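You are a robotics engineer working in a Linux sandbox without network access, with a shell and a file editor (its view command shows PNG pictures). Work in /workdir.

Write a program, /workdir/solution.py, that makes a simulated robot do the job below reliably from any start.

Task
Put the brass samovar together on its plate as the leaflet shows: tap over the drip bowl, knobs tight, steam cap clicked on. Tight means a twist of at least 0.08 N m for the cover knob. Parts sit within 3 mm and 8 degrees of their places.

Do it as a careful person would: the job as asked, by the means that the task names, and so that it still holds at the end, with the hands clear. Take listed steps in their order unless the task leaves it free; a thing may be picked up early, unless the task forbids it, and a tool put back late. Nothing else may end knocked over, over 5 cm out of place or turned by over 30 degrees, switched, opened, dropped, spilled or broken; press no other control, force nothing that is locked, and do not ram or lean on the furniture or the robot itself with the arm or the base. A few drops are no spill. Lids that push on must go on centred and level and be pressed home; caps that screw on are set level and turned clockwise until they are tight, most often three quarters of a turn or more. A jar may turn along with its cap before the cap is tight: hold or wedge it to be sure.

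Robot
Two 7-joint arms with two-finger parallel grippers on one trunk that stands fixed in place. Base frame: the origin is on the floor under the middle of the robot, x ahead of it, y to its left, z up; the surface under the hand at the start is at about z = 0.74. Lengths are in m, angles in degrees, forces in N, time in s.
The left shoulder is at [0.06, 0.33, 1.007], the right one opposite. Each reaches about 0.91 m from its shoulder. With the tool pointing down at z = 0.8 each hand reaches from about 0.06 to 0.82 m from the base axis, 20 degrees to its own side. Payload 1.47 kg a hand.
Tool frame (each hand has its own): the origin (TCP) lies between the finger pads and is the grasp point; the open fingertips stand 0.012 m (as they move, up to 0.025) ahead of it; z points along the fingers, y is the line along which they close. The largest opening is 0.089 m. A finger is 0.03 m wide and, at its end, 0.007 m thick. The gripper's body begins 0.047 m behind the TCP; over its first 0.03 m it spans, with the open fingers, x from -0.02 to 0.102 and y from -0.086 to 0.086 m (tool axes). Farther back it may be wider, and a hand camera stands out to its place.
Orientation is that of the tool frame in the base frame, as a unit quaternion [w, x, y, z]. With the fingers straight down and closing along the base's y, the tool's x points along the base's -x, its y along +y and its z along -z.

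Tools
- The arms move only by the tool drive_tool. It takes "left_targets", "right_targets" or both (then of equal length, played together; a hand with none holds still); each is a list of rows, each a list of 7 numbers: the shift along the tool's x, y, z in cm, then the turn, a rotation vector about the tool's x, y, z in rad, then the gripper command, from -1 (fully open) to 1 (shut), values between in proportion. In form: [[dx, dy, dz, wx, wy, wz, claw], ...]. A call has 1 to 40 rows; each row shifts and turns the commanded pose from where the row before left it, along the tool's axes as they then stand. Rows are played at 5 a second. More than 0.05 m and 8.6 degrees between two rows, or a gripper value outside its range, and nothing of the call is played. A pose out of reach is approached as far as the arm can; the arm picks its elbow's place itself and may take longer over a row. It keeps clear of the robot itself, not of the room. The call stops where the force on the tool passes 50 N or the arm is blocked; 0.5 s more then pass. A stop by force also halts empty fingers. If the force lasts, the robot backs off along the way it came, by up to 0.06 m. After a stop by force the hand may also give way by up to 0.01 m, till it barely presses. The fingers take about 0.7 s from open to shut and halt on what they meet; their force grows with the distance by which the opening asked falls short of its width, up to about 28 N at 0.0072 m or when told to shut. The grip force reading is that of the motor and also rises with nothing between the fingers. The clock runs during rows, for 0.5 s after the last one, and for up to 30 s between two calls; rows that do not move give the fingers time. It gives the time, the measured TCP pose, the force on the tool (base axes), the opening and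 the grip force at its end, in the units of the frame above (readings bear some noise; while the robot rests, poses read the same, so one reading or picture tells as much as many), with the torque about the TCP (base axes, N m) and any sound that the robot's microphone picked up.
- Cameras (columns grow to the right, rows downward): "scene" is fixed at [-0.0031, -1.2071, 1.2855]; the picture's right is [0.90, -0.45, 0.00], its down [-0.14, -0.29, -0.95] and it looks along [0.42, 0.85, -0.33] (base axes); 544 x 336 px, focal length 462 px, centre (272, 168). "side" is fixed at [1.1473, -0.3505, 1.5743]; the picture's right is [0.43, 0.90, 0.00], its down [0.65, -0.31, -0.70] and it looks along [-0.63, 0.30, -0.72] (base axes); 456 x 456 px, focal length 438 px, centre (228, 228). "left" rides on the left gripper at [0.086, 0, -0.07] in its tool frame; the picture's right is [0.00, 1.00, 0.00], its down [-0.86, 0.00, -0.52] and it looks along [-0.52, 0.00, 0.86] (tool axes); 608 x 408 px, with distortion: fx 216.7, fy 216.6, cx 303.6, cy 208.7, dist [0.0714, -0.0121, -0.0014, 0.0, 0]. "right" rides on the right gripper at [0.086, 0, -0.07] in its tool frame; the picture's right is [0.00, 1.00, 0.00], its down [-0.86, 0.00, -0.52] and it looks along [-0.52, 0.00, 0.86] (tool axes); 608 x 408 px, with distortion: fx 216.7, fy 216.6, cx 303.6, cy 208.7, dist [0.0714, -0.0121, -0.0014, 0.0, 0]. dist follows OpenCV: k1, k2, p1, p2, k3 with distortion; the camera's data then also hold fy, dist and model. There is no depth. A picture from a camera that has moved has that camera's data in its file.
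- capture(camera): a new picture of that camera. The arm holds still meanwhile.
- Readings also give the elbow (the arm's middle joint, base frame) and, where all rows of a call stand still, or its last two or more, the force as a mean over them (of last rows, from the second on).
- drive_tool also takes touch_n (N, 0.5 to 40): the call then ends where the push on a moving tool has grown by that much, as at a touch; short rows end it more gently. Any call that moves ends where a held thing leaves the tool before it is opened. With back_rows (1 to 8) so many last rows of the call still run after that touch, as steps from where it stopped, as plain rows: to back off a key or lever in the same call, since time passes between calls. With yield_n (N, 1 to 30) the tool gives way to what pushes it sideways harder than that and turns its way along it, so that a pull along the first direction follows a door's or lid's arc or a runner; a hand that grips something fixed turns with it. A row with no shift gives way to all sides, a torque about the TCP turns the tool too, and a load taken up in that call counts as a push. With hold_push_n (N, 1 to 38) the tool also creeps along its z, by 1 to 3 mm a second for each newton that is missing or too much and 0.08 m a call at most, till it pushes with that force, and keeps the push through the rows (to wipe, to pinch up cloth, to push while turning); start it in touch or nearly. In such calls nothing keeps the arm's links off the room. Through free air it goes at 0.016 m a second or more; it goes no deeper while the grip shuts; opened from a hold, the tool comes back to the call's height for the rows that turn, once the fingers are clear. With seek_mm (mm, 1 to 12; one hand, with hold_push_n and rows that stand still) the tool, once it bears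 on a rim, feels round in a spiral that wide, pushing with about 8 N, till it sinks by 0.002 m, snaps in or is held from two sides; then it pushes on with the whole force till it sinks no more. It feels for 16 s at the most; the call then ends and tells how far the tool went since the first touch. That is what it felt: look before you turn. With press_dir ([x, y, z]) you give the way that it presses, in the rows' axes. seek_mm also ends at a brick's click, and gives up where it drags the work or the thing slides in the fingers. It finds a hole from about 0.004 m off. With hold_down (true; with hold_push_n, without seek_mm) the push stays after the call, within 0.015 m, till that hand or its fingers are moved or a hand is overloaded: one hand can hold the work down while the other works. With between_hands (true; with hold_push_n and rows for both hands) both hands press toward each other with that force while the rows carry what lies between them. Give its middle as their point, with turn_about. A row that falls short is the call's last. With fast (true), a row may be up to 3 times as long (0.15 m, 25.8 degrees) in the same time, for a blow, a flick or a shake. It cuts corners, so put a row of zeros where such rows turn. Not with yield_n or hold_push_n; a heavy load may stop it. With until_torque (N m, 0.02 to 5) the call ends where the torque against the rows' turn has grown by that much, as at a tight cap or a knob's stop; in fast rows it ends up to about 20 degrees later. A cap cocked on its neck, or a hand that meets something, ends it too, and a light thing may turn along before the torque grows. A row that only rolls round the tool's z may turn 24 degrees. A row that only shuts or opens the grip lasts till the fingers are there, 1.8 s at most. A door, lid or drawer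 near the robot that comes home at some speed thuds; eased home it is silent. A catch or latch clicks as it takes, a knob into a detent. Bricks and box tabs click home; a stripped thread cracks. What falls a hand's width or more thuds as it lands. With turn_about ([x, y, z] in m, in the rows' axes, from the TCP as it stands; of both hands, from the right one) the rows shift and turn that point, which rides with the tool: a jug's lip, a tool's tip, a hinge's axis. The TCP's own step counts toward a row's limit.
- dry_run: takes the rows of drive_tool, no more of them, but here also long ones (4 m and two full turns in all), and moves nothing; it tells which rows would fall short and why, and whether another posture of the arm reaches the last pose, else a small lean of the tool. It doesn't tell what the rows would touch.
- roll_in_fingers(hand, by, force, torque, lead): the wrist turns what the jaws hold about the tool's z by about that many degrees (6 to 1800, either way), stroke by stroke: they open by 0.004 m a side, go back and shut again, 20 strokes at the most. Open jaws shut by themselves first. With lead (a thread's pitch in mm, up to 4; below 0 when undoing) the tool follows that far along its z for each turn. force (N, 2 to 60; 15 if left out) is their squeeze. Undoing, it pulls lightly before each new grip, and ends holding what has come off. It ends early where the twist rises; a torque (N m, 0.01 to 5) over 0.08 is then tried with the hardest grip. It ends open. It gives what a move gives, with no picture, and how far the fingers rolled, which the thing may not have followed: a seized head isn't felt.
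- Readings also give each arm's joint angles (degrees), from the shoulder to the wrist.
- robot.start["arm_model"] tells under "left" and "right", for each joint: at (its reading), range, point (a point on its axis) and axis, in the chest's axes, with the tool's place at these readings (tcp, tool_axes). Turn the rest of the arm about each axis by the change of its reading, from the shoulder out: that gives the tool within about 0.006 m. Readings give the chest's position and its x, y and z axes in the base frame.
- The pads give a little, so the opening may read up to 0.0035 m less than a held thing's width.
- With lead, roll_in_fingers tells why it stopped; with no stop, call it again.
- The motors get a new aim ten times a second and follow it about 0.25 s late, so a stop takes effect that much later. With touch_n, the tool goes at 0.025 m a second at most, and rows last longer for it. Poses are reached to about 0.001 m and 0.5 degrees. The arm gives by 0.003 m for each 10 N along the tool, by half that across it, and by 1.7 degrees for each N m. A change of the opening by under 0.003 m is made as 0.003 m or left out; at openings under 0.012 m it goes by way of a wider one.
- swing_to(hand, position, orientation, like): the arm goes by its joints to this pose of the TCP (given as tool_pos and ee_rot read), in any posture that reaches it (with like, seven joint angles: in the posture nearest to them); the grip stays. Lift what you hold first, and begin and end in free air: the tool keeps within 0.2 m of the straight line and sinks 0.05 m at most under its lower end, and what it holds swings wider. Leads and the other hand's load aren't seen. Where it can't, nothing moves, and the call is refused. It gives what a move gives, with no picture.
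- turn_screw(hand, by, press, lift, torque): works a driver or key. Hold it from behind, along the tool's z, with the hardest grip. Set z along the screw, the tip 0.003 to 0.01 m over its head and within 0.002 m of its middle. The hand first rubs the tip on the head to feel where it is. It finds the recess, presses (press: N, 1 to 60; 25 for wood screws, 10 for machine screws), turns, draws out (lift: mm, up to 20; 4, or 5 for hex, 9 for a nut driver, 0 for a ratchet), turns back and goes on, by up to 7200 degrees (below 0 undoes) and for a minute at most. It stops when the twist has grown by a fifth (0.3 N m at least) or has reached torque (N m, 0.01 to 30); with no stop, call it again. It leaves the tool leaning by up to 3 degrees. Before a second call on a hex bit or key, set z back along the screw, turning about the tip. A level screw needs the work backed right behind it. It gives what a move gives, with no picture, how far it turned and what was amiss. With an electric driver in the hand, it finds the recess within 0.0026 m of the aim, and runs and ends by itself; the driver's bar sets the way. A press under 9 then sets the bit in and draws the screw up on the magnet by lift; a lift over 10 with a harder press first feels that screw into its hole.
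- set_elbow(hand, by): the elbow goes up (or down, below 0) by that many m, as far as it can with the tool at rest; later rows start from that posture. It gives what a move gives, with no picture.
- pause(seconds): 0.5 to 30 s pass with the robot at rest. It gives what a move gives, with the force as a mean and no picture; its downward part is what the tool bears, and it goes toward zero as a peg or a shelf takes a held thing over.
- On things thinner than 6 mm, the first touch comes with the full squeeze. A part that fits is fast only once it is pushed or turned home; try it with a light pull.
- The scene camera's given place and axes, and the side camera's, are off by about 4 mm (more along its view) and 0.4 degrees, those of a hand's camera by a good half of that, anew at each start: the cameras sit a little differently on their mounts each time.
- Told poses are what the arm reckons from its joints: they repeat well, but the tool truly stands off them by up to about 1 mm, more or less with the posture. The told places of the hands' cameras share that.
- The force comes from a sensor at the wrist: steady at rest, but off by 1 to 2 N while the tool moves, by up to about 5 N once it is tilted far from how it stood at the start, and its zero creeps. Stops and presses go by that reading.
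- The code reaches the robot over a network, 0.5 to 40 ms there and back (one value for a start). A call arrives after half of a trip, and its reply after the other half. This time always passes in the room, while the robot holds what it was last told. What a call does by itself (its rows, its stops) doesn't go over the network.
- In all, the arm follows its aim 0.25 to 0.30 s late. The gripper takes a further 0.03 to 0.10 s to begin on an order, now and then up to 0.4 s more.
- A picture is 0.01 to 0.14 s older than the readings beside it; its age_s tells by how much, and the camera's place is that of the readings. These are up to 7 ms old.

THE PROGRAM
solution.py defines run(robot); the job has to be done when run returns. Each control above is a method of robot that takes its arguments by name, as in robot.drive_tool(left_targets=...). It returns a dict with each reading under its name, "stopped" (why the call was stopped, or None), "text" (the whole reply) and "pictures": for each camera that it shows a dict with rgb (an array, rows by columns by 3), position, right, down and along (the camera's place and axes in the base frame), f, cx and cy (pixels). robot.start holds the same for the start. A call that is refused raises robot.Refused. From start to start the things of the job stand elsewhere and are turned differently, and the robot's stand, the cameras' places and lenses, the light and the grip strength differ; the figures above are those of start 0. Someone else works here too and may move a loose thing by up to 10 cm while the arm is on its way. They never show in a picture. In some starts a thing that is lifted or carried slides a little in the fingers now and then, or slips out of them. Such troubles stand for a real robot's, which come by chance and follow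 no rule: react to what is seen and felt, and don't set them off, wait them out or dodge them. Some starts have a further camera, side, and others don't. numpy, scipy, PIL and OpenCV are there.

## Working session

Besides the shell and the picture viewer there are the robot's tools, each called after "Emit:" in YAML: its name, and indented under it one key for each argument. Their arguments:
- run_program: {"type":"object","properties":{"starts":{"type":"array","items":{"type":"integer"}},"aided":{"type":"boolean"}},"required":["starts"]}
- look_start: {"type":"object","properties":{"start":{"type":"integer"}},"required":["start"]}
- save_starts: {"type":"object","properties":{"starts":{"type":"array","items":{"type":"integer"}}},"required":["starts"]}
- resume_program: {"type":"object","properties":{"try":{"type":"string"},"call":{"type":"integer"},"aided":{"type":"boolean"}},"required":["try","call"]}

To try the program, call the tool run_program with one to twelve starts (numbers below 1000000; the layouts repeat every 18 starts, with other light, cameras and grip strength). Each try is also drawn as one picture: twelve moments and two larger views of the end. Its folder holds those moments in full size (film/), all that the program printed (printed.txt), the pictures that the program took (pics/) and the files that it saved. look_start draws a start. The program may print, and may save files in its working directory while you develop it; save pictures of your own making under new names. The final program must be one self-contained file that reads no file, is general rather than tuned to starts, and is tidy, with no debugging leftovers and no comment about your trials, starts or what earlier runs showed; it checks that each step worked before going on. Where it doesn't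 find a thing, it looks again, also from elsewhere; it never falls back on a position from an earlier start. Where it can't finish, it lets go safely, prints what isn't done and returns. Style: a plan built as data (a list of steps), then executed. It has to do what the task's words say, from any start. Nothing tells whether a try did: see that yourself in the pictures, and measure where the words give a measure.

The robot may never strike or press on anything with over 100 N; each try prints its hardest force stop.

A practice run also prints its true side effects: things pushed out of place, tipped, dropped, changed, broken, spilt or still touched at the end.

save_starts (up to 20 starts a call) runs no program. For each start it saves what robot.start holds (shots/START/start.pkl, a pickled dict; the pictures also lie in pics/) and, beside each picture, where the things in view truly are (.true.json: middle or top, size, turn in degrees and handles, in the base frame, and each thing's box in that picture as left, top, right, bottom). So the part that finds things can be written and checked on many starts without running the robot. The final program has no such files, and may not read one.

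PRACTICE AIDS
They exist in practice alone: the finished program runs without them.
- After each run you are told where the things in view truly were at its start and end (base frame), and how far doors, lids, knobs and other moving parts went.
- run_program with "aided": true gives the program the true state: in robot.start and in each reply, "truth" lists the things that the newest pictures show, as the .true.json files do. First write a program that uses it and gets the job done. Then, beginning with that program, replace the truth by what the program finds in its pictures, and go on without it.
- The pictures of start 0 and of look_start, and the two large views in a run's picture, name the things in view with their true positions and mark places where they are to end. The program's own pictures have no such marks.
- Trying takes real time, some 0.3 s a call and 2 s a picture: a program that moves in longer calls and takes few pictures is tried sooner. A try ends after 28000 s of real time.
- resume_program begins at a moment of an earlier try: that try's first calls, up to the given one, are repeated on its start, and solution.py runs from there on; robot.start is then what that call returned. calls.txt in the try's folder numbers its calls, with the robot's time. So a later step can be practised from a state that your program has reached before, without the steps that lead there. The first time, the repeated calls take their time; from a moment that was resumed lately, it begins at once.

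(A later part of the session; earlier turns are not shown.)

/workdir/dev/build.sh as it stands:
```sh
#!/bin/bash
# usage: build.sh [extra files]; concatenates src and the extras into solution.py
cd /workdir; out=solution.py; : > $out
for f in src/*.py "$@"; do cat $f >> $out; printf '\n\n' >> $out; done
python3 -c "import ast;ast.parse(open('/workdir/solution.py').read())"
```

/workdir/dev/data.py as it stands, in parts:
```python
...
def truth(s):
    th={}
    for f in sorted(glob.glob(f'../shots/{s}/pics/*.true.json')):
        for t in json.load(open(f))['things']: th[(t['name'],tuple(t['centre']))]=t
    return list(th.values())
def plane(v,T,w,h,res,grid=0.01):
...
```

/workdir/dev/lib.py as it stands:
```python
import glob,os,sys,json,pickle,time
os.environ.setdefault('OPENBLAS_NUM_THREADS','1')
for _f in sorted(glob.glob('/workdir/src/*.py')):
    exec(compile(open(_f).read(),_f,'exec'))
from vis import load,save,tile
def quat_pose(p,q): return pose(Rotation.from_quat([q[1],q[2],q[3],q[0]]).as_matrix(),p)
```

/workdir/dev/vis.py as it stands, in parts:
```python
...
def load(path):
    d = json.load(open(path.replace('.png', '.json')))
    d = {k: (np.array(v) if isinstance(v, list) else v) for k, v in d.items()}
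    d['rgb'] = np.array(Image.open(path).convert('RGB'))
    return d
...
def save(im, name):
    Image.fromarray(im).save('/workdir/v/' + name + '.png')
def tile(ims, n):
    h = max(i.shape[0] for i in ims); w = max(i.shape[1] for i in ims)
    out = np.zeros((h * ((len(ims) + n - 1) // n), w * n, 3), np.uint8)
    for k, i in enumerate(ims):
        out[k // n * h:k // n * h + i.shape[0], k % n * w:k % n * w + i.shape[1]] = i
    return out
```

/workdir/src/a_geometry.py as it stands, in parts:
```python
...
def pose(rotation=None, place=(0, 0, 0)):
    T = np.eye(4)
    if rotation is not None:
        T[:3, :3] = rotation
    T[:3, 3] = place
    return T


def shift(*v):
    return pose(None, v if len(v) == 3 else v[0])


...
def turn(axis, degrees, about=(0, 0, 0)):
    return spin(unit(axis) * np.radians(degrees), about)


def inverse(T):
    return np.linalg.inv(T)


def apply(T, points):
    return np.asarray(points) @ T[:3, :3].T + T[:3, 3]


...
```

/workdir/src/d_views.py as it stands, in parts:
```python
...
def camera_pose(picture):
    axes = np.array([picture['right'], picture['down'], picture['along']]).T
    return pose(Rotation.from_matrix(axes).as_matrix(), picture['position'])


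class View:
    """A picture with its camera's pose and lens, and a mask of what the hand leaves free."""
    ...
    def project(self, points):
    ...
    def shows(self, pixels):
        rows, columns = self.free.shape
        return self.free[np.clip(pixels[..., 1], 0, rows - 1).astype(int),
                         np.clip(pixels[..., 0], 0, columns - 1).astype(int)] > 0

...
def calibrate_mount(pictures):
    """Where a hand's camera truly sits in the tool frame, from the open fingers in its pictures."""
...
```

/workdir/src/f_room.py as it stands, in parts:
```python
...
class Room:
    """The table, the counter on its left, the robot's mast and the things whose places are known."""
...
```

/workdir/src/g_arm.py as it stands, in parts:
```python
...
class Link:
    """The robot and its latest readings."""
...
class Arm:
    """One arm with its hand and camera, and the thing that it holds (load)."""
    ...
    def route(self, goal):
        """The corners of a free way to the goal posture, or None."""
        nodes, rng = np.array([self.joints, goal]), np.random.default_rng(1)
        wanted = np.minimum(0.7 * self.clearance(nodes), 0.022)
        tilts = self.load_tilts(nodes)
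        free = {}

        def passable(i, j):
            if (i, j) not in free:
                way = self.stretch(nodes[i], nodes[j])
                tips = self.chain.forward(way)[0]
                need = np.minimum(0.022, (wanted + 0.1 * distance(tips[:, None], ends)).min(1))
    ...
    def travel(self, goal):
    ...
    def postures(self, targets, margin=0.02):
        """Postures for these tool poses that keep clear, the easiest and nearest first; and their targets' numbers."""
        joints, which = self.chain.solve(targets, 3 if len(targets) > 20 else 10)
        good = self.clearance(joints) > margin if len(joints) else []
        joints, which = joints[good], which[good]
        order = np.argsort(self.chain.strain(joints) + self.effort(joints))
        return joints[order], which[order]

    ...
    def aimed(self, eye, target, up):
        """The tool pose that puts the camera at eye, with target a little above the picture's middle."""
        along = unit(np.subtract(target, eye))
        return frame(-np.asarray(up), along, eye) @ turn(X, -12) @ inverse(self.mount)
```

Emit:
run_program:
  starts: [0]
  aided: true

```text
start 0: the program ran to its end; ended at 25 s after 6 calls; force stops 0; side effects: none; picture: runs/006_start0/film.png
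truly, at the start (base frame, m): keyhole plate middle [0.483, -0.02, 0.757], turned -90.0 degrees; samovar foot middle [0.333, 0.134, 0.777], turned -172.0 degrees; drip bowl middle [0.32, 0.271, 0.769], turned -13.0 degrees; samovar tank middle [0.684, 0.185, 0.802], turned -3.0 degrees; tap lever middle [0.569, 0.44, 0.765], turned -173.0 degrees; fire tube middle [0.458, 0.52, 0.76], turned 0.0 degrees; tank cover middle [0.385, -0.198, 0.763], turned -73.0 degrees; side handle middle [0.512, 0.356, 0.757], turned -117.0 degrees; side handle middle [0.426, -0.397, 0.757], turned 28.0 degrees; chimney crown middle [0.52, -0.17, 0.77], turned -90.0 degrees; little teapot middle [0.58, -0.305, 0.786], turned -80.0 degrees; little teapot top middle [0.686, -0.032, 0.755], turned -158.0 degrees; cover knob middle [0.431, -0.306, 0.762], turned 139.0 degrees; cover knob middle [0.566, -0.475, 0.75], turned -114.0 degrees; steam cap middle [0.493, -0.285, 0.76], turned 153.0 degrees; samovar leaflet middle [0.791, -0.3, 0.873], turned -98.0 degrees
truly, at the end (base frame, m): keyhole plate middle [0.483, -0.02, 0.757], turned -90.0 degrees; samovar foot middle [0.333, 0.134, 0.777], turned -172.0 degrees; drip bowl middle [0.32, 0.271, 0.769], turned -13.0 degrees; samovar tank middle [0.684, 0.185, 0.802], turned -3.0 degrees; tap lever middle [0.569, 0.44, 0.765], turned -173.0 degrees; fire tube middle [0.458, 0.52, 0.76], turned 0.0 degrees; tank cover middle [0.385, -0.198, 0.763], turned -73.0 degrees; side handle middle [0.512, 0.356, 0.757], turned -117.0 degrees; side handle middle [0.426, -0.397, 0.757], turned 28.0 degrees; chimney crown middle [0.52, -0.17, 0.77], turned -90.0 degrees; little teapot middle [0.58, -0.305, 0.786], turned -80.0 degrees; little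 teapot top middle [0.686, -0.032, 0.755], turned -158.0 degrees; cover knob middle [0.431, -0.306, 0.762], turned 139.0 degrees; cover knob middle [0.566, -0.475, 0.75], turned -114.0 degrees; steam cap middle [0.493, -0.285, 0.76], turned 153.0 degrees
truly, parts that move: churn crank turns from 0 (shut) to 360 (open) degrees: 0 at the start, 0 to 0 on the way, 0 at the end
right [-91.3 -28.8  78.4 115.1  29.7  73.6 156.5] -> [-31.7 -37.4   3.  119.2   1.8  98.2  61. ] got [-31.6 -37.6   2.9 119.3   1.9  98.   61.1] t 2.8 2.3
left [  13.6    4.1   16.8   98.2   -1.2   78.  -149.5] -> [-10. -10.   0.  90.   0.  90. 140.] got [-12.3 -10.1   2.   90.1   0.3  89.9 139.7] t 6.4 5.0
left [-12.3 -10.1   2.   90.1   0.3  89.9 139.7] -> [  35.  -10.   10.   90.  -80.   50. -140.] got [  30.1  -10.2   14.    90.2  -79.4   49.1 -140. ] t 6.2 5.0
left [  30.1  -10.2   14.    90.2  -79.4   49.1 -140. ] -> [-10. -15. -20.  80.  80.  30. 100.] got [ -8.9 -15.1 -20.7  80.   79.5  29.7 100.5] t 5.4 5.1
left [ -8.9 -15.1 -20.7  80.   79.5  29.7 100.5] -> [  0. -20.   0.  80.   0.  90.   0.] got [ -0.2 -20.    0.1  80.    0.   90.1  -0.2] t 2.8 2.7
left [ -0.2 -20.    0.1  80.    0.   90.1  -0.2] -> [  5. -15.   0.  85.   0.  90.  10.] got [  4.  -15.3   0.8  85.4   0.2  89.7   9.8] t 0.9 0.7
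clock: 24.5
left_tool_pos: [0.4844, 0.2927, 1.2871]
left_ee_rot: [0.022, 0.984, 0.043, 0.174]
left_wrist_force: [-0.5, 0.5, -0.3]
left_moment: [-0.1, -0.08, -0.02]
left_finger_gap: 0.0889
left_grasp_force: 0.1
left_joint angles: [4.0, -15.3, 0.8, 85.4, 0.2, 89.7, 9.8]
left_elbow: [0.0331, 0.331, 1.3032]
right_tool_pos: [0.3001, -0.4503, 1.15]
right_ee_rot: [0.001, -0.706, 0.708, -0.001]
right_wrist_force: [-0.1, 0.0, 0.0]
right_moment: [0.0, -0.01, -0.01]
right_finger_gap: 0.0889
right_grasp_force: 0.0
right_joint angles: [-31.7, -37.5, 3.0, 119.3, 1.9, 98.0, 61.2]
right_elbow: [-0.055, -0.2561, 1.2712]
chest position: [0.0001, -0.0001, 1.0069]
chest axes: [[1.0, 0.0, -0.0001], [0.0, 1.0, 0.0], [0.0001, 0.0, 1.0]]
```

```bash
cd /workdir && ls runs/006_start0 runs/006_start0/film; cat runs/006_start0/calls.txt; python3 -c "
from PIL import Image
print(Image.open('runs/006_start0/film.png').size)"
```

```text
runs/006_start0:
calls.txt
film
film.png
log.pkl
pics
printed.txt
solution.py

runs/006_start0/film:
00_0s.png
01_0s.png
02_9s.png
03_9s.png
04_9s.png
05_15s.png
06_15s.png
07_21s.png
08_21s.png
09_21s.png
10_25s.png
11_25s.png
1 2.8 s swing_to
2 9.2 s swing_to
3 15.4 s swing_to
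4 20.8 s swing_to
5 23.6 s swing_to
6 24.5 s swing_to
(1280, 1000)
```

View /workdir/runs/006_start0/film.png

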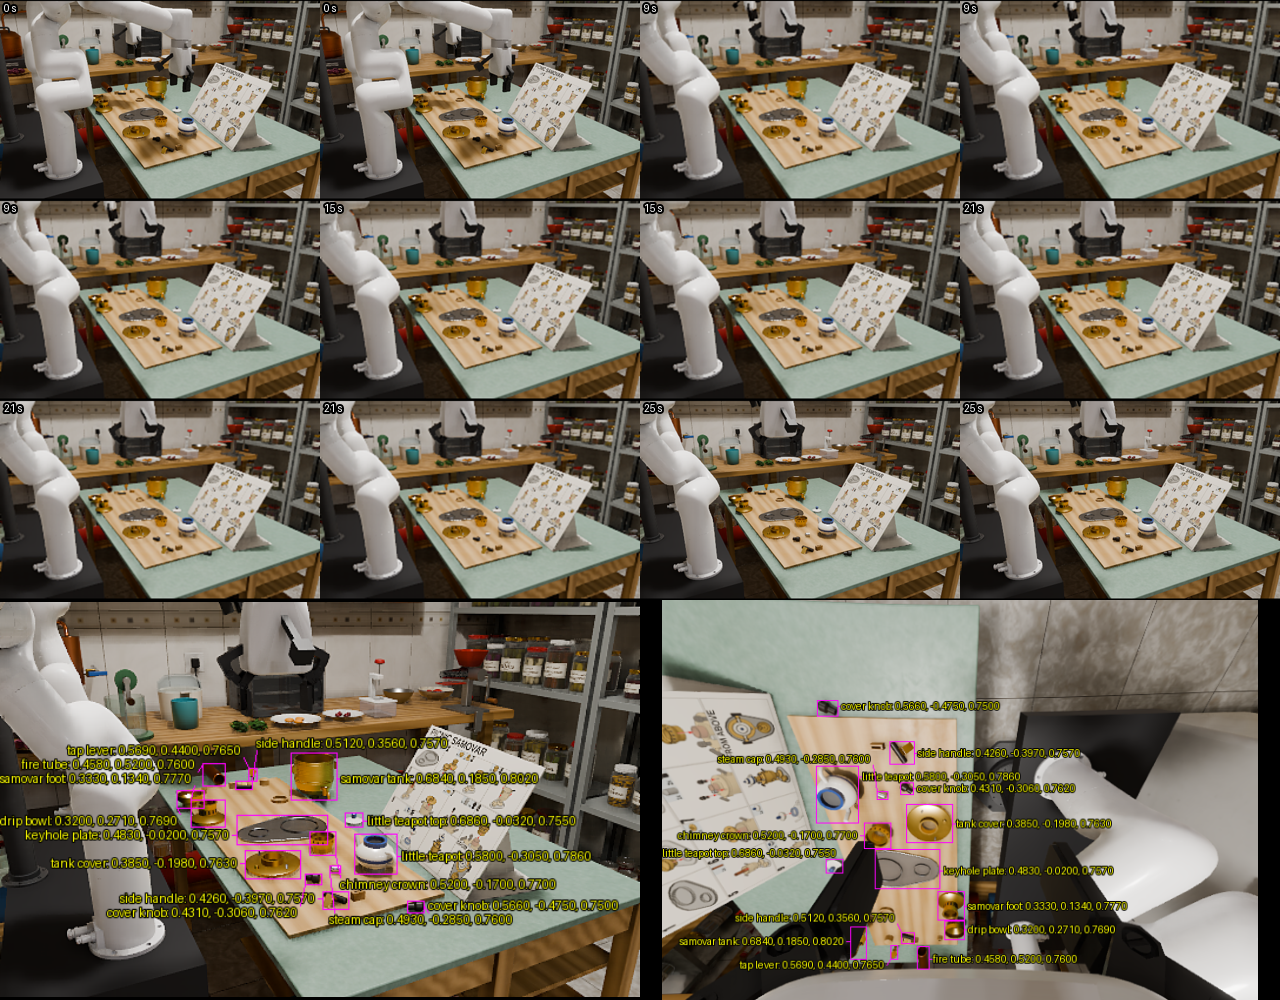

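```bash
cd /workdir/dev && sed -i 's/turn(X, -12)/turn(X, -15)/' ../src/g_arm.py && cat > e5.py <<'E'
import pickle,time
def run(robot):
    link=Link(robot); room=Room(); L,R=Arm(link,room,'left'),Arm(link,room,'right'); L.other,R.other=R,L
    log=[]; things={}
    def shot(a,tag):
        r=robot.capture(camera=a.side); p=r['pictures'][a.side]
        tr=r['truth']; tr=tr['things'] if isinstance(tr,dict) else tr
        for t in tr: things[(t['name'],tuple(t['centre']))]=t
        log.append(dict(side=a.side,tag=tag,tool=a.tool,joints=a.joints,pic=p))
    def look(a,eye,target,tag):
        T=np.array([a.aimed(eye,target,apply(turn(Z,k),X)) for k in(0,10,-10,25,-25)])
        q,w=a.postures(T)
        if not len(q): print('no posture',a.side,eye); return
        q=q[np.argmin(w)]
        a.travel(q); shot(a,tag)
    for a in(R,L): shot(a,'start')
    for a in(R,L):
        look(a,(.36,.3*a.outward,1.2),(.55,.2*a.outward,.75),'high')
    b=np.array([t['centre'] for t in things.values() if t['name']=='keyhole plate'][0])-(0,0,.005)
    room.counter=b[1]+.6
    for a in(R,L):
        s=a.outward
        for ex,tx,y in((-.13,-.09,.37),(-.13,-.09,.12),(-.02,.07,.12),(.04,.22,.12),(.04,.22,.37),(-.02,.07,.37)):
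            if s<0 and tx>.2 and y>.2: continue
            look(a,b+(ex,s*y,.3 if tx<.2 else .34),b+(tx,s*y,0),'near')
        look(a,(.3,.38*s,1.2),(.55,.1*s,.75),'park')
    pickle.dump((log,list(things.values())),open('log.pkl','wb'))
E
./build.sh dev/e5.py
```

```text
(no output)
```

Emit:
run_program:
  starts: [0,1,2,3,5,12,13,14,17]
  aided: true

```text
start 0: the program ran to its end; ended at 51 s after 40 calls; force stops 0; side effects: none; picture: runs/007_start0/film.png
truly, at the start (base frame, m): keyhole plate middle [0.483, -0.02, 0.757], turned -90.0 degrees; samovar foot middle [0.333, 0.134, 0.777], turned -172.0 degrees; drip bowl middle [0.32, 0.271, 0.769], turned -13.0 degrees; samovar tank middle [0.684, 0.185, 0.802], turned -3.0 degrees; tap lever middle [0.569, 0.44, 0.765], turned -173.0 degrees; fire tube middle [0.458, 0.52, 0.76], turned 0.0 degrees; tank cover middle [0.385, -0.198, 0.763], turned -73.0 degrees; side handle middle [0.512, 0.356, 0.757], turned -117.0 degrees; side handle middle [0.426, -0.397, 0.757], turned 28.0 degrees; chimney crown middle [0.52, -0.17, 0.77], turned -90.0 degrees; little teapot middle [0.58, -0.305, 0.786], turned -80.0 degrees; little teapot top middle [0.686, -0.032, 0.755], turned -158.0 degrees; cover knob middle [0.431, -0.306, 0.762], turned 139.0 degrees; cover knob middle [0.566, -0.475, 0.75], turned -114.0 degrees; steam cap middle [0.493, -0.285, 0.76], turned 153.0 degrees; samovar leaflet middle [0.791, -0.3, 0.873], turned -98.0 degrees
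truly, at the end (base frame, m): keyhole plate middle [0.483, -0.02, 0.757], turned -90.0 degrees; samovar foot middle [0.333, 0.134, 0.777], turned -172.0 degrees; drip bowl middle [0.32, 0.271, 0.769], turned -13.0 degrees; samovar tank middle [0.684, 0.185, 0.802], turned -3.0 degrees; tap lever middle [0.569, 0.44, 0.765], turned -173.0 degrees; fire tube middle [0.458, 0.52, 0.76], turned 0.0 degrees; tank cover middle [0.385, -0.198, 0.763], turned -73.0 degrees; side handle middle [0.512, 0.356, 0.757], turned -117.0 degrees; side handle middle [0.426, -0.397, 0.757], turned 28.0 degrees; chimney crown middle [0.52, -0.17, 0.77], turned -90.0 degrees; little teapot middle [0.58, -0.305, 0.786], turned -80.0 degrees; little teapot top middle [0.686, -0.032, 0.755], turned -158.0 degrees; cover knob middle [0.431, -0.306, 0.762], turned 139.0 degrees; cover knob middle [0.566, -0.475, 0.75], turned -114.0 degrees; steam cap middle [0.493, -0.285, 0.76], turned 153.0 degrees; churn crank middle [0.23, 0.626, 1.026], turned to 0.0 degrees (shut 0.0, open 360.0)
truly, parts that move: churn crank turns from 0 (shut) to 360 (open) degrees: 0 at the start, 0 to 0 on the way, 0 at the end

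start 1: the program ran to its end; ended at 44 s after 36 calls; force stops 0; side effects: none; picture: runs/007_start1/film.png
truly, at the start (base frame, m): keyhole plate middle [0.533, 0.03, 0.757], turned -90.0 degrees; samovar foot middle [0.51, 0.232, 0.777], turned -130.0 degrees; drip bowl middle [0.349, 0.297, 0.765], turned -36.0 degrees; samovar tank middle [0.75, 0.122, 0.802], turned -9.0 degrees; tap lever middle [0.64, 0.46, 0.777], turned 173.0 degrees; fire tube middle [0.613, 0.35, 0.822], turned 51.0 degrees; tank cover middle [0.445, -0.155, 0.763], turned -90.0 degrees; side handle middle [0.475, 0.437, 0.757], turned -172.0 degrees; side handle middle [0.477, -0.427, 0.754], turned -39.0 degrees; chimney crown middle [0.57, -0.12, 0.77], turned -90.0 degrees; little teapot middle [0.627, -0.309, 0.786], turned -96.0 degrees; little teapot top middle [0.685, -0.159, 0.767], turned 109.0 degrees; cover knob middle [0.46, -0.363, 0.763], turned 0.0 degrees; cover knob middle [0.529, -0.378, 0.762], turned -130.0 degrees; steam cap middle [0.539, -0.318, 0.76], turned 166.0 degrees; samovar leaflet middle [0.866, -0.217, 0.873], turned -87.0 degrees
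truly, at the end (base frame, m): keyhole plate middle [0.533, 0.03, 0.757], turned -90.0 degrees; samovar foot middle [0.51, 0.232, 0.777], turned -130.0 degrees; drip bowl middle [0.349, 0.297, 0.765], turned -36.0 degrees; samovar tank middle [0.75, 0.122, 0.802], turned -9.0 degrees; tap lever middle [0.64, 0.46, 0.777], turned 173.0 degrees; fire tube middle [0.613, 0.35, 0.822], turned 51.0 degrees; tank cover middle [0.445, -0.155, 0.763], turned -90.0 degrees; side handle middle [0.475, 0.437, 0.757], turned -172.0 degrees; side handle middle [0.477, -0.427, 0.754], turned -39.0 degrees; chimney crown middle [0.57, -0.12, 0.77], turned -90.0 degrees; little teapot middle [0.627, -0.309, 0.786], turned -96.0 degrees; little teapot top middle [0.685, -0.159, 0.767], turned 109.0 degrees; cover knob middle [0.46, -0.363, 0.763], turned 0.0 degrees; cover knob middle [0.529, -0.378, 0.762], turned -130.0 degrees; steam cap middle [0.539, -0.318, 0.76], turned 166.0 degrees; churn crank middle [0.28, 0.676, 1.026], turned to 0.0 degrees (shut 0.0, open 360.0)
truly, parts that move: churn crank turns from 0 (shut) to 360 (open) degrees: 0 at the start, 0 to 0 on the way, 0 at the end

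start 2: the program ran to its end; ended at 64 s after 44 calls; force stops 0; side effects: none; picture: runs/007_start2/film.png
truly, at the start (base frame, m): keyhole plate middle [0.633, -0.07, 0.757], turned -90.0 degrees; samovar foot middle [0.631, 0.156, 0.777], turned -101.0 degrees; drip bowl middle [0.463, 0.212, 0.769], turned 120.0 degrees; samovar tank middle [0.863, 0.149, 0.791], turned 18.0 degrees; tap lever middle [0.579, 0.256, 0.777], turned -17.0 degrees; fire tube middle [0.699, 0.33, 0.822], turned 148.0 degrees; tank cover middle [0.529, -0.255, 0.763], turned -94.0 degrees; side handle middle [0.61, 0.376, 0.75], turned 72.0 degrees; side handle middle [0.667, -0.484, 0.757], turned -90.0 degrees; chimney crown middle [0.67, -0.22, 0.77], turned -90.0 degrees; little teapot middle [0.73, -0.355, 0.786], turned -80.0 degrees; little teapot top middle [0.76, -0.21, 0.767], turned -90.0 degrees; cover knob middle [0.548, -0.434, 0.763], turned -80.0 degrees; cover knob middle [0.566, -0.552, 0.75], turned -130.0 degrees; steam cap middle [0.642, -0.41, 0.76], turned 24.0 degrees; samovar parts board middle [0.63, -0.07, 0.756], turned -90.0 degrees
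truly, at the end (base frame, m): keyhole plate middle [0.633, -0.07, 0.757], turned -90.0 degrees; samovar foot middle [0.631, 0.156, 0.777], turned -101.0 degrees; drip bowl middle [0.463, 0.212, 0.769], turned 120.0 degrees; samovar tank middle [0.863, 0.149, 0.791], turned 18.0 degrees; tap lever middle [0.579, 0.256, 0.777], turned -17.0 degrees; fire tube middle [0.699, 0.33, 0.822], turned 148.0 degrees; tank cover middle [0.529, -0.255, 0.763], turned -94.0 degrees; side handle middle [0.61, 0.376, 0.75], turned 72.0 degrees; side handle middle [0.667, -0.484, 0.757], turned -90.0 degrees; chimney crown middle [0.67, -0.22, 0.77], turned -90.0 degrees; little teapot middle [0.73, -0.355, 0.786], turned -80.0 degrees; little teapot top middle [0.76, -0.21, 0.767], turned -90.0 degrees; cover knob middle [0.548, -0.434, 0.763], turned -80.0 degrees; cover knob middle [0.566, -0.552, 0.75], turned -130.0 degrees; steam cap middle [0.642, -0.41, 0.76], turned 24.0 degrees; churn crank middle [0.38, 0.576, 1.026], turned to 0.0 degrees (shut 0.0, open 360.0)
truly, parts that move: churn crank turns from 0 (shut) to 360 (open) degrees: 0 at the start, 0 to 0 on the way, 0 at the end

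start 3: the program crashed; ended at 5 s after 5 calls; force stops 0; side effects: none; picture: runs/007_start3/film.png
truly, at the start (base frame, m): keyhole plate middle [0.483, 0.13, 0.757], turned -90.0 degrees; samovar foot middle [0.347, 0.301, 0.777], turned 116.0 degrees; drip bowl middle [0.313, 0.411, 0.769], turned -4.0 degrees; samovar tank middle [0.64, 0.378, 0.814], turned 130.0 degrees; tap lever middle [0.384, 0.469, 0.777], turned -170.0 degrees; fire tube middle [0.508, 0.673, 0.759], turned 179.0 degrees; tank cover middle [0.395, -0.055, 0.763], turned -90.0 degrees; side handle middle [0.374, 0.61, 0.745], turned -65.0 degrees; side handle middle [0.549, -0.285, 0.757], turned -165.0 degrees; chimney crown middle [0.516, -0.047, 0.77], turned 69.0 degrees; little teapot middle [0.555, -0.155, 0.786], turned -173.0 degrees; little teapot top middle [0.668, 0.121, 0.761], turned -128.0 degrees; cover knob middle [0.491, -0.346, 0.75], turned -128.0 degrees; cover knob middle [0.426, -0.336, 0.75], turned 47.0 degrees; steam cap middle [0.411, -0.232, 0.76], turned 108.0 degrees; samovar parts board middle [0.48, 0.13, 0.756], turned -90.0 degrees
truly, at the end (base frame, m): keyhole plate middle [0.483, 0.13, 0.757], turned -90.0 degrees; samovar foot middle [0.347, 0.301, 0.777], turned 116.0 degrees; drip bowl middle [0.313, 0.411, 0.769], turned -4.0 degrees; samovar tank middle [0.64, 0.378, 0.814], turned 130.0 degrees; tap lever middle [0.384, 0.469, 0.777], turned -170.0 degrees; fire tube middle [0.508, 0.673, 0.759], turned 179.0 degrees; tank cover middle [0.395, -0.055, 0.763], turned -90.0 degrees; side handle middle [0.374, 0.61, 0.745], turned -65.0 degrees; side handle middle [0.549, -0.285, 0.757], turned -165.0 degrees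; chimney crown middle [0.516, -0.047, 0.77], turned 69.0 degrees; little teapot middle [0.555, -0.155, 0.786], turned -173.0 degrees; little teapot top middle [0.668, 0.121, 0.761], turned -128.0 degrees; cover knob middle [0.491, -0.346, 0.75], turned -128.0 degrees; cover knob middle [0.426, -0.336, 0.75], turned 47.0 degrees; steam cap middle [0.411, -0.232, 0.76], turned 108.0 degrees; samovar parts board middle [0.48, 0.13, 0.756], turned -90.0 degrees
Traceback (most recent call last):
  File "solution.py", line 898, in run
    look(a,(.36,.3*a.outward,1.2),(.55,.2*a.outward,.75),'high')
    ~~~~^^^^^^^^^^^^^^^^^^^^^^^^^^^^^^^^^^^^^^^^^^^^^^^^^^^^^^^^
  File "solution.py", line 895, in look
    a.travel(q); shot(a,tag)
    ~~~~~~~~^^^
  File "solution.py", line 812, in travel
    raise Setback(f'no free way for the {self.side} arm')
<run_path>.Setback: no free way for the left arm

start 5: the program ran to its end; ended at 44 s after 36 calls; force stops 0; side effects: none; picture: runs/007_start5/film.png
truly, at the start (base frame, m): keyhole plate middle [0.533, 0.03, 0.757], turned -90.0 degrees; samovar foot middle [0.383, 0.2, 0.777], turned 169.0 degrees; drip bowl middle [0.376, 0.339, 0.769], turned 86.0 degrees; samovar tank middle [0.658, 0.26, 0.814], turned -131.0 degrees; tap lever middle [0.583, 0.421, 0.777], turned 79.0 degrees; fire tube middle [0.554, 0.57, 0.76], turned -180.0 degrees; tank cover middle [0.445, -0.155, 0.763], turned -90.0 degrees; side handle middle [0.634, 0.413, 0.769], turned -164.0 degrees; side handle middle [0.531, -0.191, 0.757], turned 176.0 degrees; chimney crown middle [0.57, -0.12, 0.77], turned -90.0 degrees; little teapot middle [0.667, -0.281, 0.786], turned 84.0 degrees; little teapot top middle [0.695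, 0.105, 0.767], turned -87.0 degrees; cover knob middle [0.459, -0.444, 0.751], turned -97.0 degrees; cover knob middle [0.528, -0.439, 0.75], turned -94.0 degrees; steam cap middle [0.413, -0.372, 0.76], turned 1.0 degrees; samovar parts board middle [0.53, 0.03, 0.756], turned -90.0 degrees
truly, at the end (base frame, m): keyhole plate middle [0.533, 0.03, 0.757], turned -90.0 degrees; samovar foot middle [0.383, 0.2, 0.777], turned 169.0 degrees; drip bowl middle [0.376, 0.339, 0.769], turned 86.0 degrees; samovar tank middle [0.658, 0.26, 0.814], turned -131.0 degrees; tap lever middle [0.583, 0.421, 0.777], turned 79.0 degrees; fire tube middle [0.554, 0.57, 0.76], turned -180.0 degrees; tank cover middle [0.445, -0.155, 0.763], turned -90.0 degrees; side handle middle [0.634, 0.413, 0.769], turned -164.0 degrees; side handle middle [0.531, -0.191, 0.757], turned 176.0 degrees; chimney crown middle [0.57, -0.12, 0.77], turned -90.0 degrees; little teapot middle [0.667, -0.281, 0.786], turned 84.0 degrees; little teapot top middle [0.695, 0.105, 0.767], turned -87.0 degrees; cover knob middle [0.459, -0.444, 0.751], turned -97.0 degrees; cover knob middle [0.528, -0.439, 0.75], turned -94.0 degrees; steam cap middle [0.413, -0.372, 0.76], turned 1.0 degrees; churn crank middle [0.28, 0.676, 1.026], turned to 0.0 degrees (shut 0.0, open 360.0)
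truly, parts that move: churn crank turns from 0 (shut) to 360 (open) degrees: 0 at the start, 0 to 0 on the way, 0 at the end

start 12: the program ran to its end; ended at 50 s after 40 calls; force stops 0; side effects: none; picture: runs/007_start12/film.png
truly, at the start (base frame, m): keyhole plate middle [0.483, -0.02, 0.757], turned -90.0 degrees; samovar foot middle [0.38, 0.14, 0.777], turned -90.0 degrees; drip bowl middle [0.362, 0.284, 0.769], turned 174.0 degrees; samovar tank middle [0.649, 0.201, 0.804], turned -61.0 degrees; tap lever middle [0.429, 0.389, 0.777], turned 160.0 degrees; fire tube middle [0.53, 0.375, 0.822], turned 139.0 degrees; tank cover middle [0.395, -0.205, 0.763], turned -90.0 degrees; side handle middle [0.487, 0.45, 0.745], turned 64.0 degrees; side handle middle [0.41, -0.368, 0.757], turned -163.0 degrees; chimney crown middle [0.3, -0.075, 0.767], turned -98.0 degrees; little teapot middle [0.433, -0.497, 0.774], turned 174.0 degrees; little teapot top middle [0.61, -0.145, 0.767], turned -179.0 degrees; cover knob middle [0.537, -0.404, 0.763], turned -8.0 degrees; cover knob middle [0.586, -0.409, 0.763], turned -178.0 degrees; steam cap middle [0.462, -0.306, 0.76], turned 108.0 degrees; samovar parts board middle [0.48, -0.02, 0.756], turned -90.0 degrees
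truly, at the end (base frame, m): keyhole plate middle [0.483, -0.02, 0.757], turned -90.0 degrees; samovar foot middle [0.38, 0.14, 0.777], turned -90.0 degrees; drip bowl middle [0.362, 0.284, 0.769], turned 174.0 degrees; samovar tank middle [0.649, 0.201, 0.804], turned -61.0 degrees; tap lever middle [0.429, 0.389, 0.777], turned 160.0 degrees; fire tube middle [0.53, 0.375, 0.822], turned 139.0 degrees; tank cover middle [0.395, -0.205, 0.763], turned -90.0 degrees; side handle middle [0.487, 0.45, 0.745], turned 64.0 degrees; side handle middle [0.41, -0.368, 0.757], turned -163.0 degrees; chimney crown middle [0.3, -0.075, 0.767], turned -98.0 degrees; little teapot middle [0.433, -0.497, 0.774], turned 174.0 degrees; little teapot top middle [0.61, -0.145, 0.767], turned -179.0 degrees; cover knob middle [0.537, -0.404, 0.763], turned -8.0 degrees; cover knob middle [0.586, -0.409, 0.763], turned -178.0 degrees; steam cap middle [0.462, -0.306, 0.76], turned 108.0 degrees; churn crank middle [0.23, 0.626, 1.026], turned to 0.0 degrees (shut 0.0, open 360.0)
truly, parts that move: churn crank turns from 0 (shut) to 360 (open) degrees: 0 at the start, 0 to 0 on the way, 0 at the end

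start 13: the program ran to its end; ended at 52 s after 39 calls; force stops 0; side effects: none; picture: runs/007_start13/film.png
truly, at the start (base frame, m): keyhole plate middle [0.526, -0.077, 0.757], turned -91.0 degrees; samovar foot middle [0.425, 0.085, 0.777], turned -91.0 degrees; drip bowl middle [0.562, 0.126, 0.769], turned 66.0 degrees; samovar tank middle [0.753, 0.082, 0.791], turned 16.0 degrees; tap lever middle [0.57, 0.357, 0.777], turned -64.0 degrees; fire tube middle [0.485, 0.282, 0.822], turned -94.0 degrees; tank cover middle [0.377, -0.249, 0.763], turned -112.0 degrees; side handle middle [0.502, 0.365, 0.75], turned 72.0 degrees; side handle middle [0.467, -0.516, 0.752], turned 55.0 degrees; chimney crown middle [0.561, -0.227, 0.77], turned -91.0 degrees; little teapot middle [0.628, -0.323, 0.786], turned -10.0 degrees; little teapot top middle [0.707, -0.066, 0.762], turned 170.0 degrees; cover knob middle [0.559, -0.438, 0.763], turned 108.0 degrees; cover knob middle [0.656, -0.489, 0.763], turned -46.0 degrees; steam cap middle [0.422, -0.457, 0.76], turned 85.0 degrees; samovar parts board middle [0.523, -0.077, 0.756], turned -91.0 degrees
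truly, at the end (base frame, m): keyhole plate middle [0.526, -0.077, 0.757], turned -91.0 degrees; samovar foot middle [0.425, 0.085, 0.777], turned -91.0 degrees; drip bowl middle [0.562, 0.126, 0.769], turned 66.0 degrees; samovar tank middle [0.753, 0.082, 0.791], turned 16.0 degrees; tap lever middle [0.57, 0.357, 0.777], turned -64.0 degrees; fire tube middle [0.485, 0.282, 0.822], turned -94.0 degrees; tank cover middle [0.377, -0.249, 0.763], turned -112.0 degrees; side handle middle [0.502, 0.365, 0.75], turned 72.0 degrees; side handle middle [0.467, -0.516, 0.752], turned 55.0 degrees; chimney crown middle [0.561, -0.227, 0.77], turned -91.0 degrees; little teapot middle [0.628, -0.323, 0.786], turned -10.0 degrees; little teapot top middle [0.707, -0.066, 0.762], turned 170.0 degrees; cover knob middle [0.559, -0.438, 0.763], turned 108.0 degrees; cover knob middle [0.656, -0.489, 0.763], turned -46.0 degrees; steam cap middle [0.422, -0.457, 0.76], turned 85.0 degrees; churn crank middle [0.28, 0.576, 1.026], turned to 0.0 degrees (shut 0.0, open 360.0)
truly, parts that move: churn crank turns from 0 (shut) to 360 (open) degrees: 0 at the start, 0 to 0 on the way, 0 at the end

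start 14: the program ran to its end; ended at 59 s after 42 calls; force stops 0; side effects: none; picture: runs/007_start14/film.png
truly, at the start (base frame, m): keyhole plate middle [0.483, 0.03, 0.757], turned -90.0 degrees; samovar foot middle [0.38, 0.19, 0.777], turned -90.0 degrees; drip bowl middle [0.37, 0.305, 0.769], turned -90.0 degrees; samovar tank middle [0.537, 0.245, 0.814], turned -90.0 degrees; tap lever middle [0.439, 0.444, 0.777], turned -32.0 degrees; fire tube middle [0.533, 0.391, 0.822], turned -100.0 degrees; tank cover middle [0.395, -0.155, 0.763], turned -90.0 degrees; side handle middle [0.571, 0.466, 0.75], turned 88.0 degrees; side handle middle [0.571, -0.387, 0.766], turned -140.0 degrees; chimney crown middle [0.52, -0.12, 0.77], turned -90.0 degrees; little teapot middle [0.58, -0.255, 0.786], turned -80.0 degrees; little teapot top middle [0.668, 0.1, 0.761], turned 12.0 degrees; cover knob middle [0.43, -0.362, 0.763], turned -96.0 degrees; cover knob middle [0.474, -0.285, 0.763], turned -54.0 degrees; steam cap middle [0.463, -0.439, 0.748], turned -55.0 degrees; samovar parts board middle [0.48, 0.03, 0.756], turned -90.0 degrees
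truly, at the end (base frame, m): keyhole plate middle [0.483, 0.03, 0.757], turned -90.0 degrees; samovar foot middle [0.38, 0.19, 0.777], turned -90.0 degrees; drip bowl middle [0.37, 0.305, 0.769], turned -90.0 degrees; samovar tank middle [0.537, 0.245, 0.814], turned -90.0 degrees; tap lever middle [0.439, 0.444, 0.777], turned -32.0 degrees; fire tube middle [0.533, 0.391, 0.822], turned -100.0 degrees; tank cover middle [0.395, -0.155, 0.763], turned -90.0 degrees; side handle middle [0.571, 0.466, 0.75], turned 88.0 degrees; side handle middle [0.571, -0.387, 0.766], turned -140.0 degrees; chimney crown middle [0.52, -0.12, 0.77], turned -90.0 degrees; little teapot middle [0.58, -0.255, 0.786], turned -80.0 degrees; little teapot top middle [0.668, 0.1, 0.761], turned 12.0 degrees; cover knob middle [0.43, -0.362, 0.763], turned -96.0 degrees; cover knob middle [0.474, -0.285, 0.763], turned -54.0 degrees; steam cap middle [0.463, -0.439, 0.748], turned -55.0 degrees; churn crank middle [0.23, 0.676, 1.026], turned to 0.0 degrees (shut 0.0, open 360.0)
truly, parts that move: churn crank turns from 0 (shut) to 360 (open) degrees: 0 at the start, 0 to 0 on the way, 0 at the end

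start 17: the program ran to its end; ended at 63 s after 43 calls; force stops 0; side effects: none; picture: runs/007_start17/film.png
truly, at the start (base frame, m): keyhole plate middle [0.633, -0.02, 0.757], turned -90.0 degrees; samovar foot middle [0.53, 0.14, 0.777], turned -90.0 degrees; drip bowl middle [0.498, 0.292, 0.769], turned -168.0 degrees; samovar tank middle [0.858, 0.208, 0.802], turned 64.0 degrees; tap lever middle [0.573, 0.408, 0.777], turned 77.0 degrees; fire tube middle [0.653, 0.284, 0.822], turned -56.0 degrees; tank cover middle [0.512, -0.196, 0.763], turned -92.0 degrees; side handle middle [0.646, 0.501, 0.754], turned -108.0 degrees; side handle middle [0.664, -0.492, 0.754], turned -172.0 degrees; chimney crown middle [0.67, -0.17, 0.77], turned -90.0 degrees; little teapot middle [0.706, -0.273, 0.786], turned -13.0 degrees; little teapot top middle [0.844, 0.014, 0.755], turned 155.0 degrees; cover knob middle [0.518, -0.342, 0.762], turned 160.0 degrees; cover knob middle [0.545, -0.452, 0.762], turned -104.0 degrees; steam cap middle [0.65, -0.459, 0.76], turned -143.0 degrees; samovar parts board middle [0.63, -0.02, 0.756], turned -90.0 degrees
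truly, at the end (base frame, m): keyhole plate middle [0.633, -0.02, 0.757], turned -90.0 degrees; samovar foot middle [0.53, 0.14, 0.777], turned -90.0 degrees; drip bowl middle [0.498, 0.292, 0.769], turned -168.0 degrees; samovar tank middle [0.858, 0.208, 0.802], turned 64.0 degrees; tap lever middle [0.573, 0.408, 0.777], turned 77.0 degrees; fire tube middle [0.653, 0.284, 0.822], turned -56.0 degrees; tank cover middle [0.512, -0.196, 0.763], turned -92.0 degrees; side handle middle [0.646, 0.501, 0.754], turned -108.0 degrees; side handle middle [0.664, -0.492, 0.754], turned -172.0 degrees; chimney crown middle [0.67, -0.17, 0.77], turned -90.0 degrees; little teapot middle [0.706, -0.273, 0.786], turned -13.0 degrees; little teapot top middle [0.844, 0.014, 0.755], turned 155.0 degrees; cover knob middle [0.518, -0.342, 0.762], turned 160.0 degrees; cover knob middle [0.545, -0.452, 0.762], turned -104.0 degrees; steam cap middle [0.65, -0.459, 0.76], turned -143.0 degrees; churn crank middle [0.38, 0.626, 1.026], turned to 0.0 degrees (shut 0.0, open 360.0)
truly, parts that move: churn crank turns from 0 (shut) to 360 (open) degrees: 0 at the start, 0 to 0 on the way, 0 at the end
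```

```bash
ls /workdir/runs
```

```text
002_start2
003_start0
004_start0
004_start14
005_start0
006_start0
007_start0
007_start1
007_start12
007_start13
007_start14
007_start17
007_start2
007_start3
007_start5
```

```bash
cd /workdir/dev && sed -i 's/wanted = np.minimum(0.7 \* self.clearance(nodes), 0.022)/wanted = self.clearance(nodes)\n        wanted = np.minimum(wanted - 0.3 * abs(wanted), 0.022)/' ../src/g_arm.py && cat >> data.py <<'E'
def survey(run):
    log,things=pickle.load(open(f'../runs/{run}/log.pkl','rb')); V=[]
    for h in('left','right'):
        L=[l for l in log if l['side']==h]
        told=[inverse(l['tool'])@camera_pose(l['pic']) for l in L]
        tm=pose(Rotation.from_matrix([t[:3,:3] for t in told]).mean().as_matrix(),np.mean([t[:3,3] for t in told],0))
        mount,sup=calibrate_mount([l['pic'] for l in L[:4]])
        for l in L:
            tool=camera_pose(l['pic'])@inverse(tm); v=View(l['pic'],tool@mount); v.tool=tool; v.tag=l['tag']; v.hand=h; v.free[240:]=0; V.append(v)
    return V,things
E
python3 - <<'E'
from data import *
for i in range(18):
    s=pickle.load(open(f'../shots/{i}/start.pkl','rb')); p=[t for t in truth(i) if 'plate' in t['name']][0]['centre']
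    print(i,np.round(np.subtract(s['left_tool_pos'],p),2),np.round(np.subtract(s['right_tool_pos'],p),2),end=' | ')
V,th=survey('007_start13')
save(tile([v.rgb[:300] for v in V if v.tag!='park'],3),'o1')
E
```

```text
0 [0.01 0.1  0.3 ] [ 0.03 -0.31  0.23] | 1 [-0.15  0.06  0.33] [ 0.03 -0.36  0.24] | 2 [-0.25  0.12  0.34] [-0.23 -0.17  0.34] | 3 [0.01 0.07 0.24] [-0.04 -0.26  0.26] | 4 [-0.05  0.16  0.29] [-0.09 -0.29  0.23] | 5 [-0.02  0.17  0.24] [-0.14 -0.27  0.34] | 6 [0.01 0.07 0.29] [-0.01 -0.27  0.26] | 7 [-0.14  0.12  0.34] [-0.08 -0.3   0.26] | 8 [-0.15  0.12  0.27] [-0.17 -0.24  0.27] | 9 [-0.18  0.09  0.3 ] [-0.15 -0.3   0.26] | 10 [-0.13  0.1   0.25] [-0.22 -0.26  0.32] | 11 [-0.11  0.11  0.34] [-0.04 -0.23  0.25] | 12 [-0.03  0.13  0.24] [-0.06 -0.3   0.27] | 13 [-0.07  0.15  0.24] [-0.16 -0.2   0.33] | 14 [-0.1   0.05  0.32] [-0.03 -0.24  0.24] | 15 [-0.15  0.12  0.28] [-0.03 -0.3   0.23] | 16 [-0.09  0.1   0.34] [-0.02 -0.38  0.29] | 17 [-0.18  0.11  0.26] [-0.16 -0.3   0.23] | 
```

View /workdir/v/o1.png

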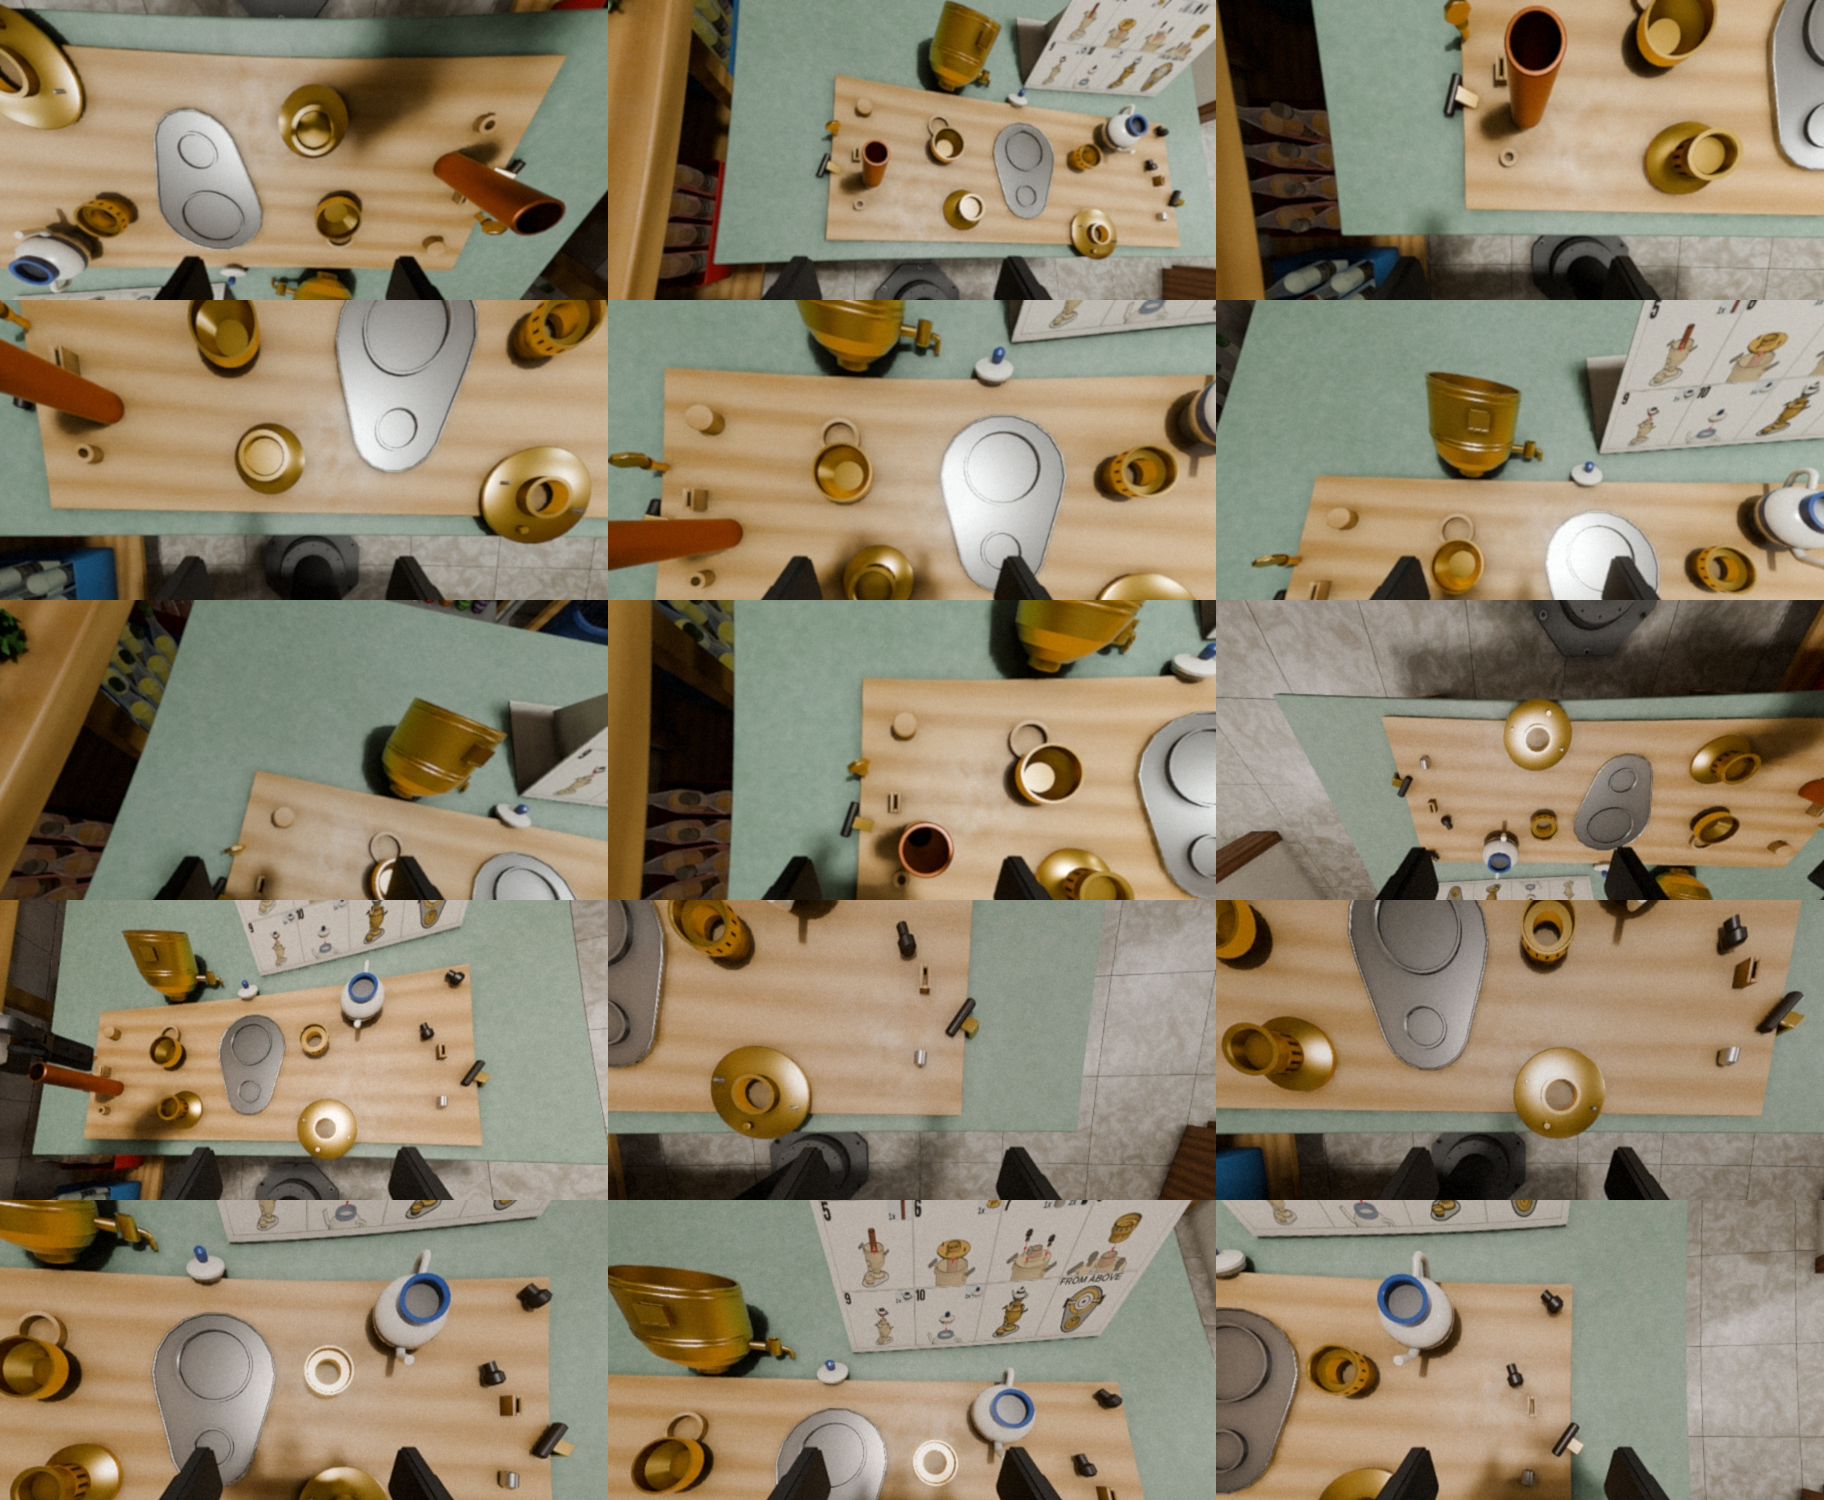

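```bash
cd /workdir/dev && python3 - <<'E'
from data import *
V,th=survey('007_start1'); b=np.array([.53,.03,.752])
def best(p): 
    c=[v for v in V if v.shows(v.project(p)) and v.tag=='near']; return sorted(c,key=lambda v:np.linalg.norm((v.eye[:3,3]-p)[:2]))
ims=[]
for off in((.11,.38),(-.0,.385),(-.1,.355),(.09,.215),(0,-.385)):
    p=b+(*off,0); vs=best(p)
    ims+=[plane(v,shift(p),300,300,.0003) for v in (vs[0],vs[-1])]
    print(off,[np.round(v.eye[:3,3]-p,3) for v in (vs[0],vs[-1])])
V,th=survey('007_start17'); b=np.array([.63,-.02,.752])
for off in((.11,.38),(-.0,.385),(-.1,.355),(.09,.215),(0,-.385)):
    p=b+(*off,0); vs=best(p)
    ims+=[plane(v,shift(p),300,300,.0003) for v in (vs[0],vs[-1])]
save(tile(ims[0:10:2]+ims[1:10:2]+ims[10::2]+ims[11::2],5),'o1')
E
```

```text
(0.11, 0.38) [array([-0.067, -0.009,  0.342]), array([-0.126, -0.259,  0.301])]
(-0.0, 0.385) [array([-0.017, -0.013,  0.302]), array([-0.127, -0.264,  0.302])]
(-0.1, 0.355) [array([-0.026,  0.015,  0.301]), array([-0.027, -0.234,  0.302])]
(0.09, 0.215) [array([-0.046, -0.094,  0.341]), array([-0.107, -0.337,  0.3  ])]
(0, -0.385) [array([-0.018,  0.013,  0.3  ]), array([-0.127,  0.262,  0.301])]
```

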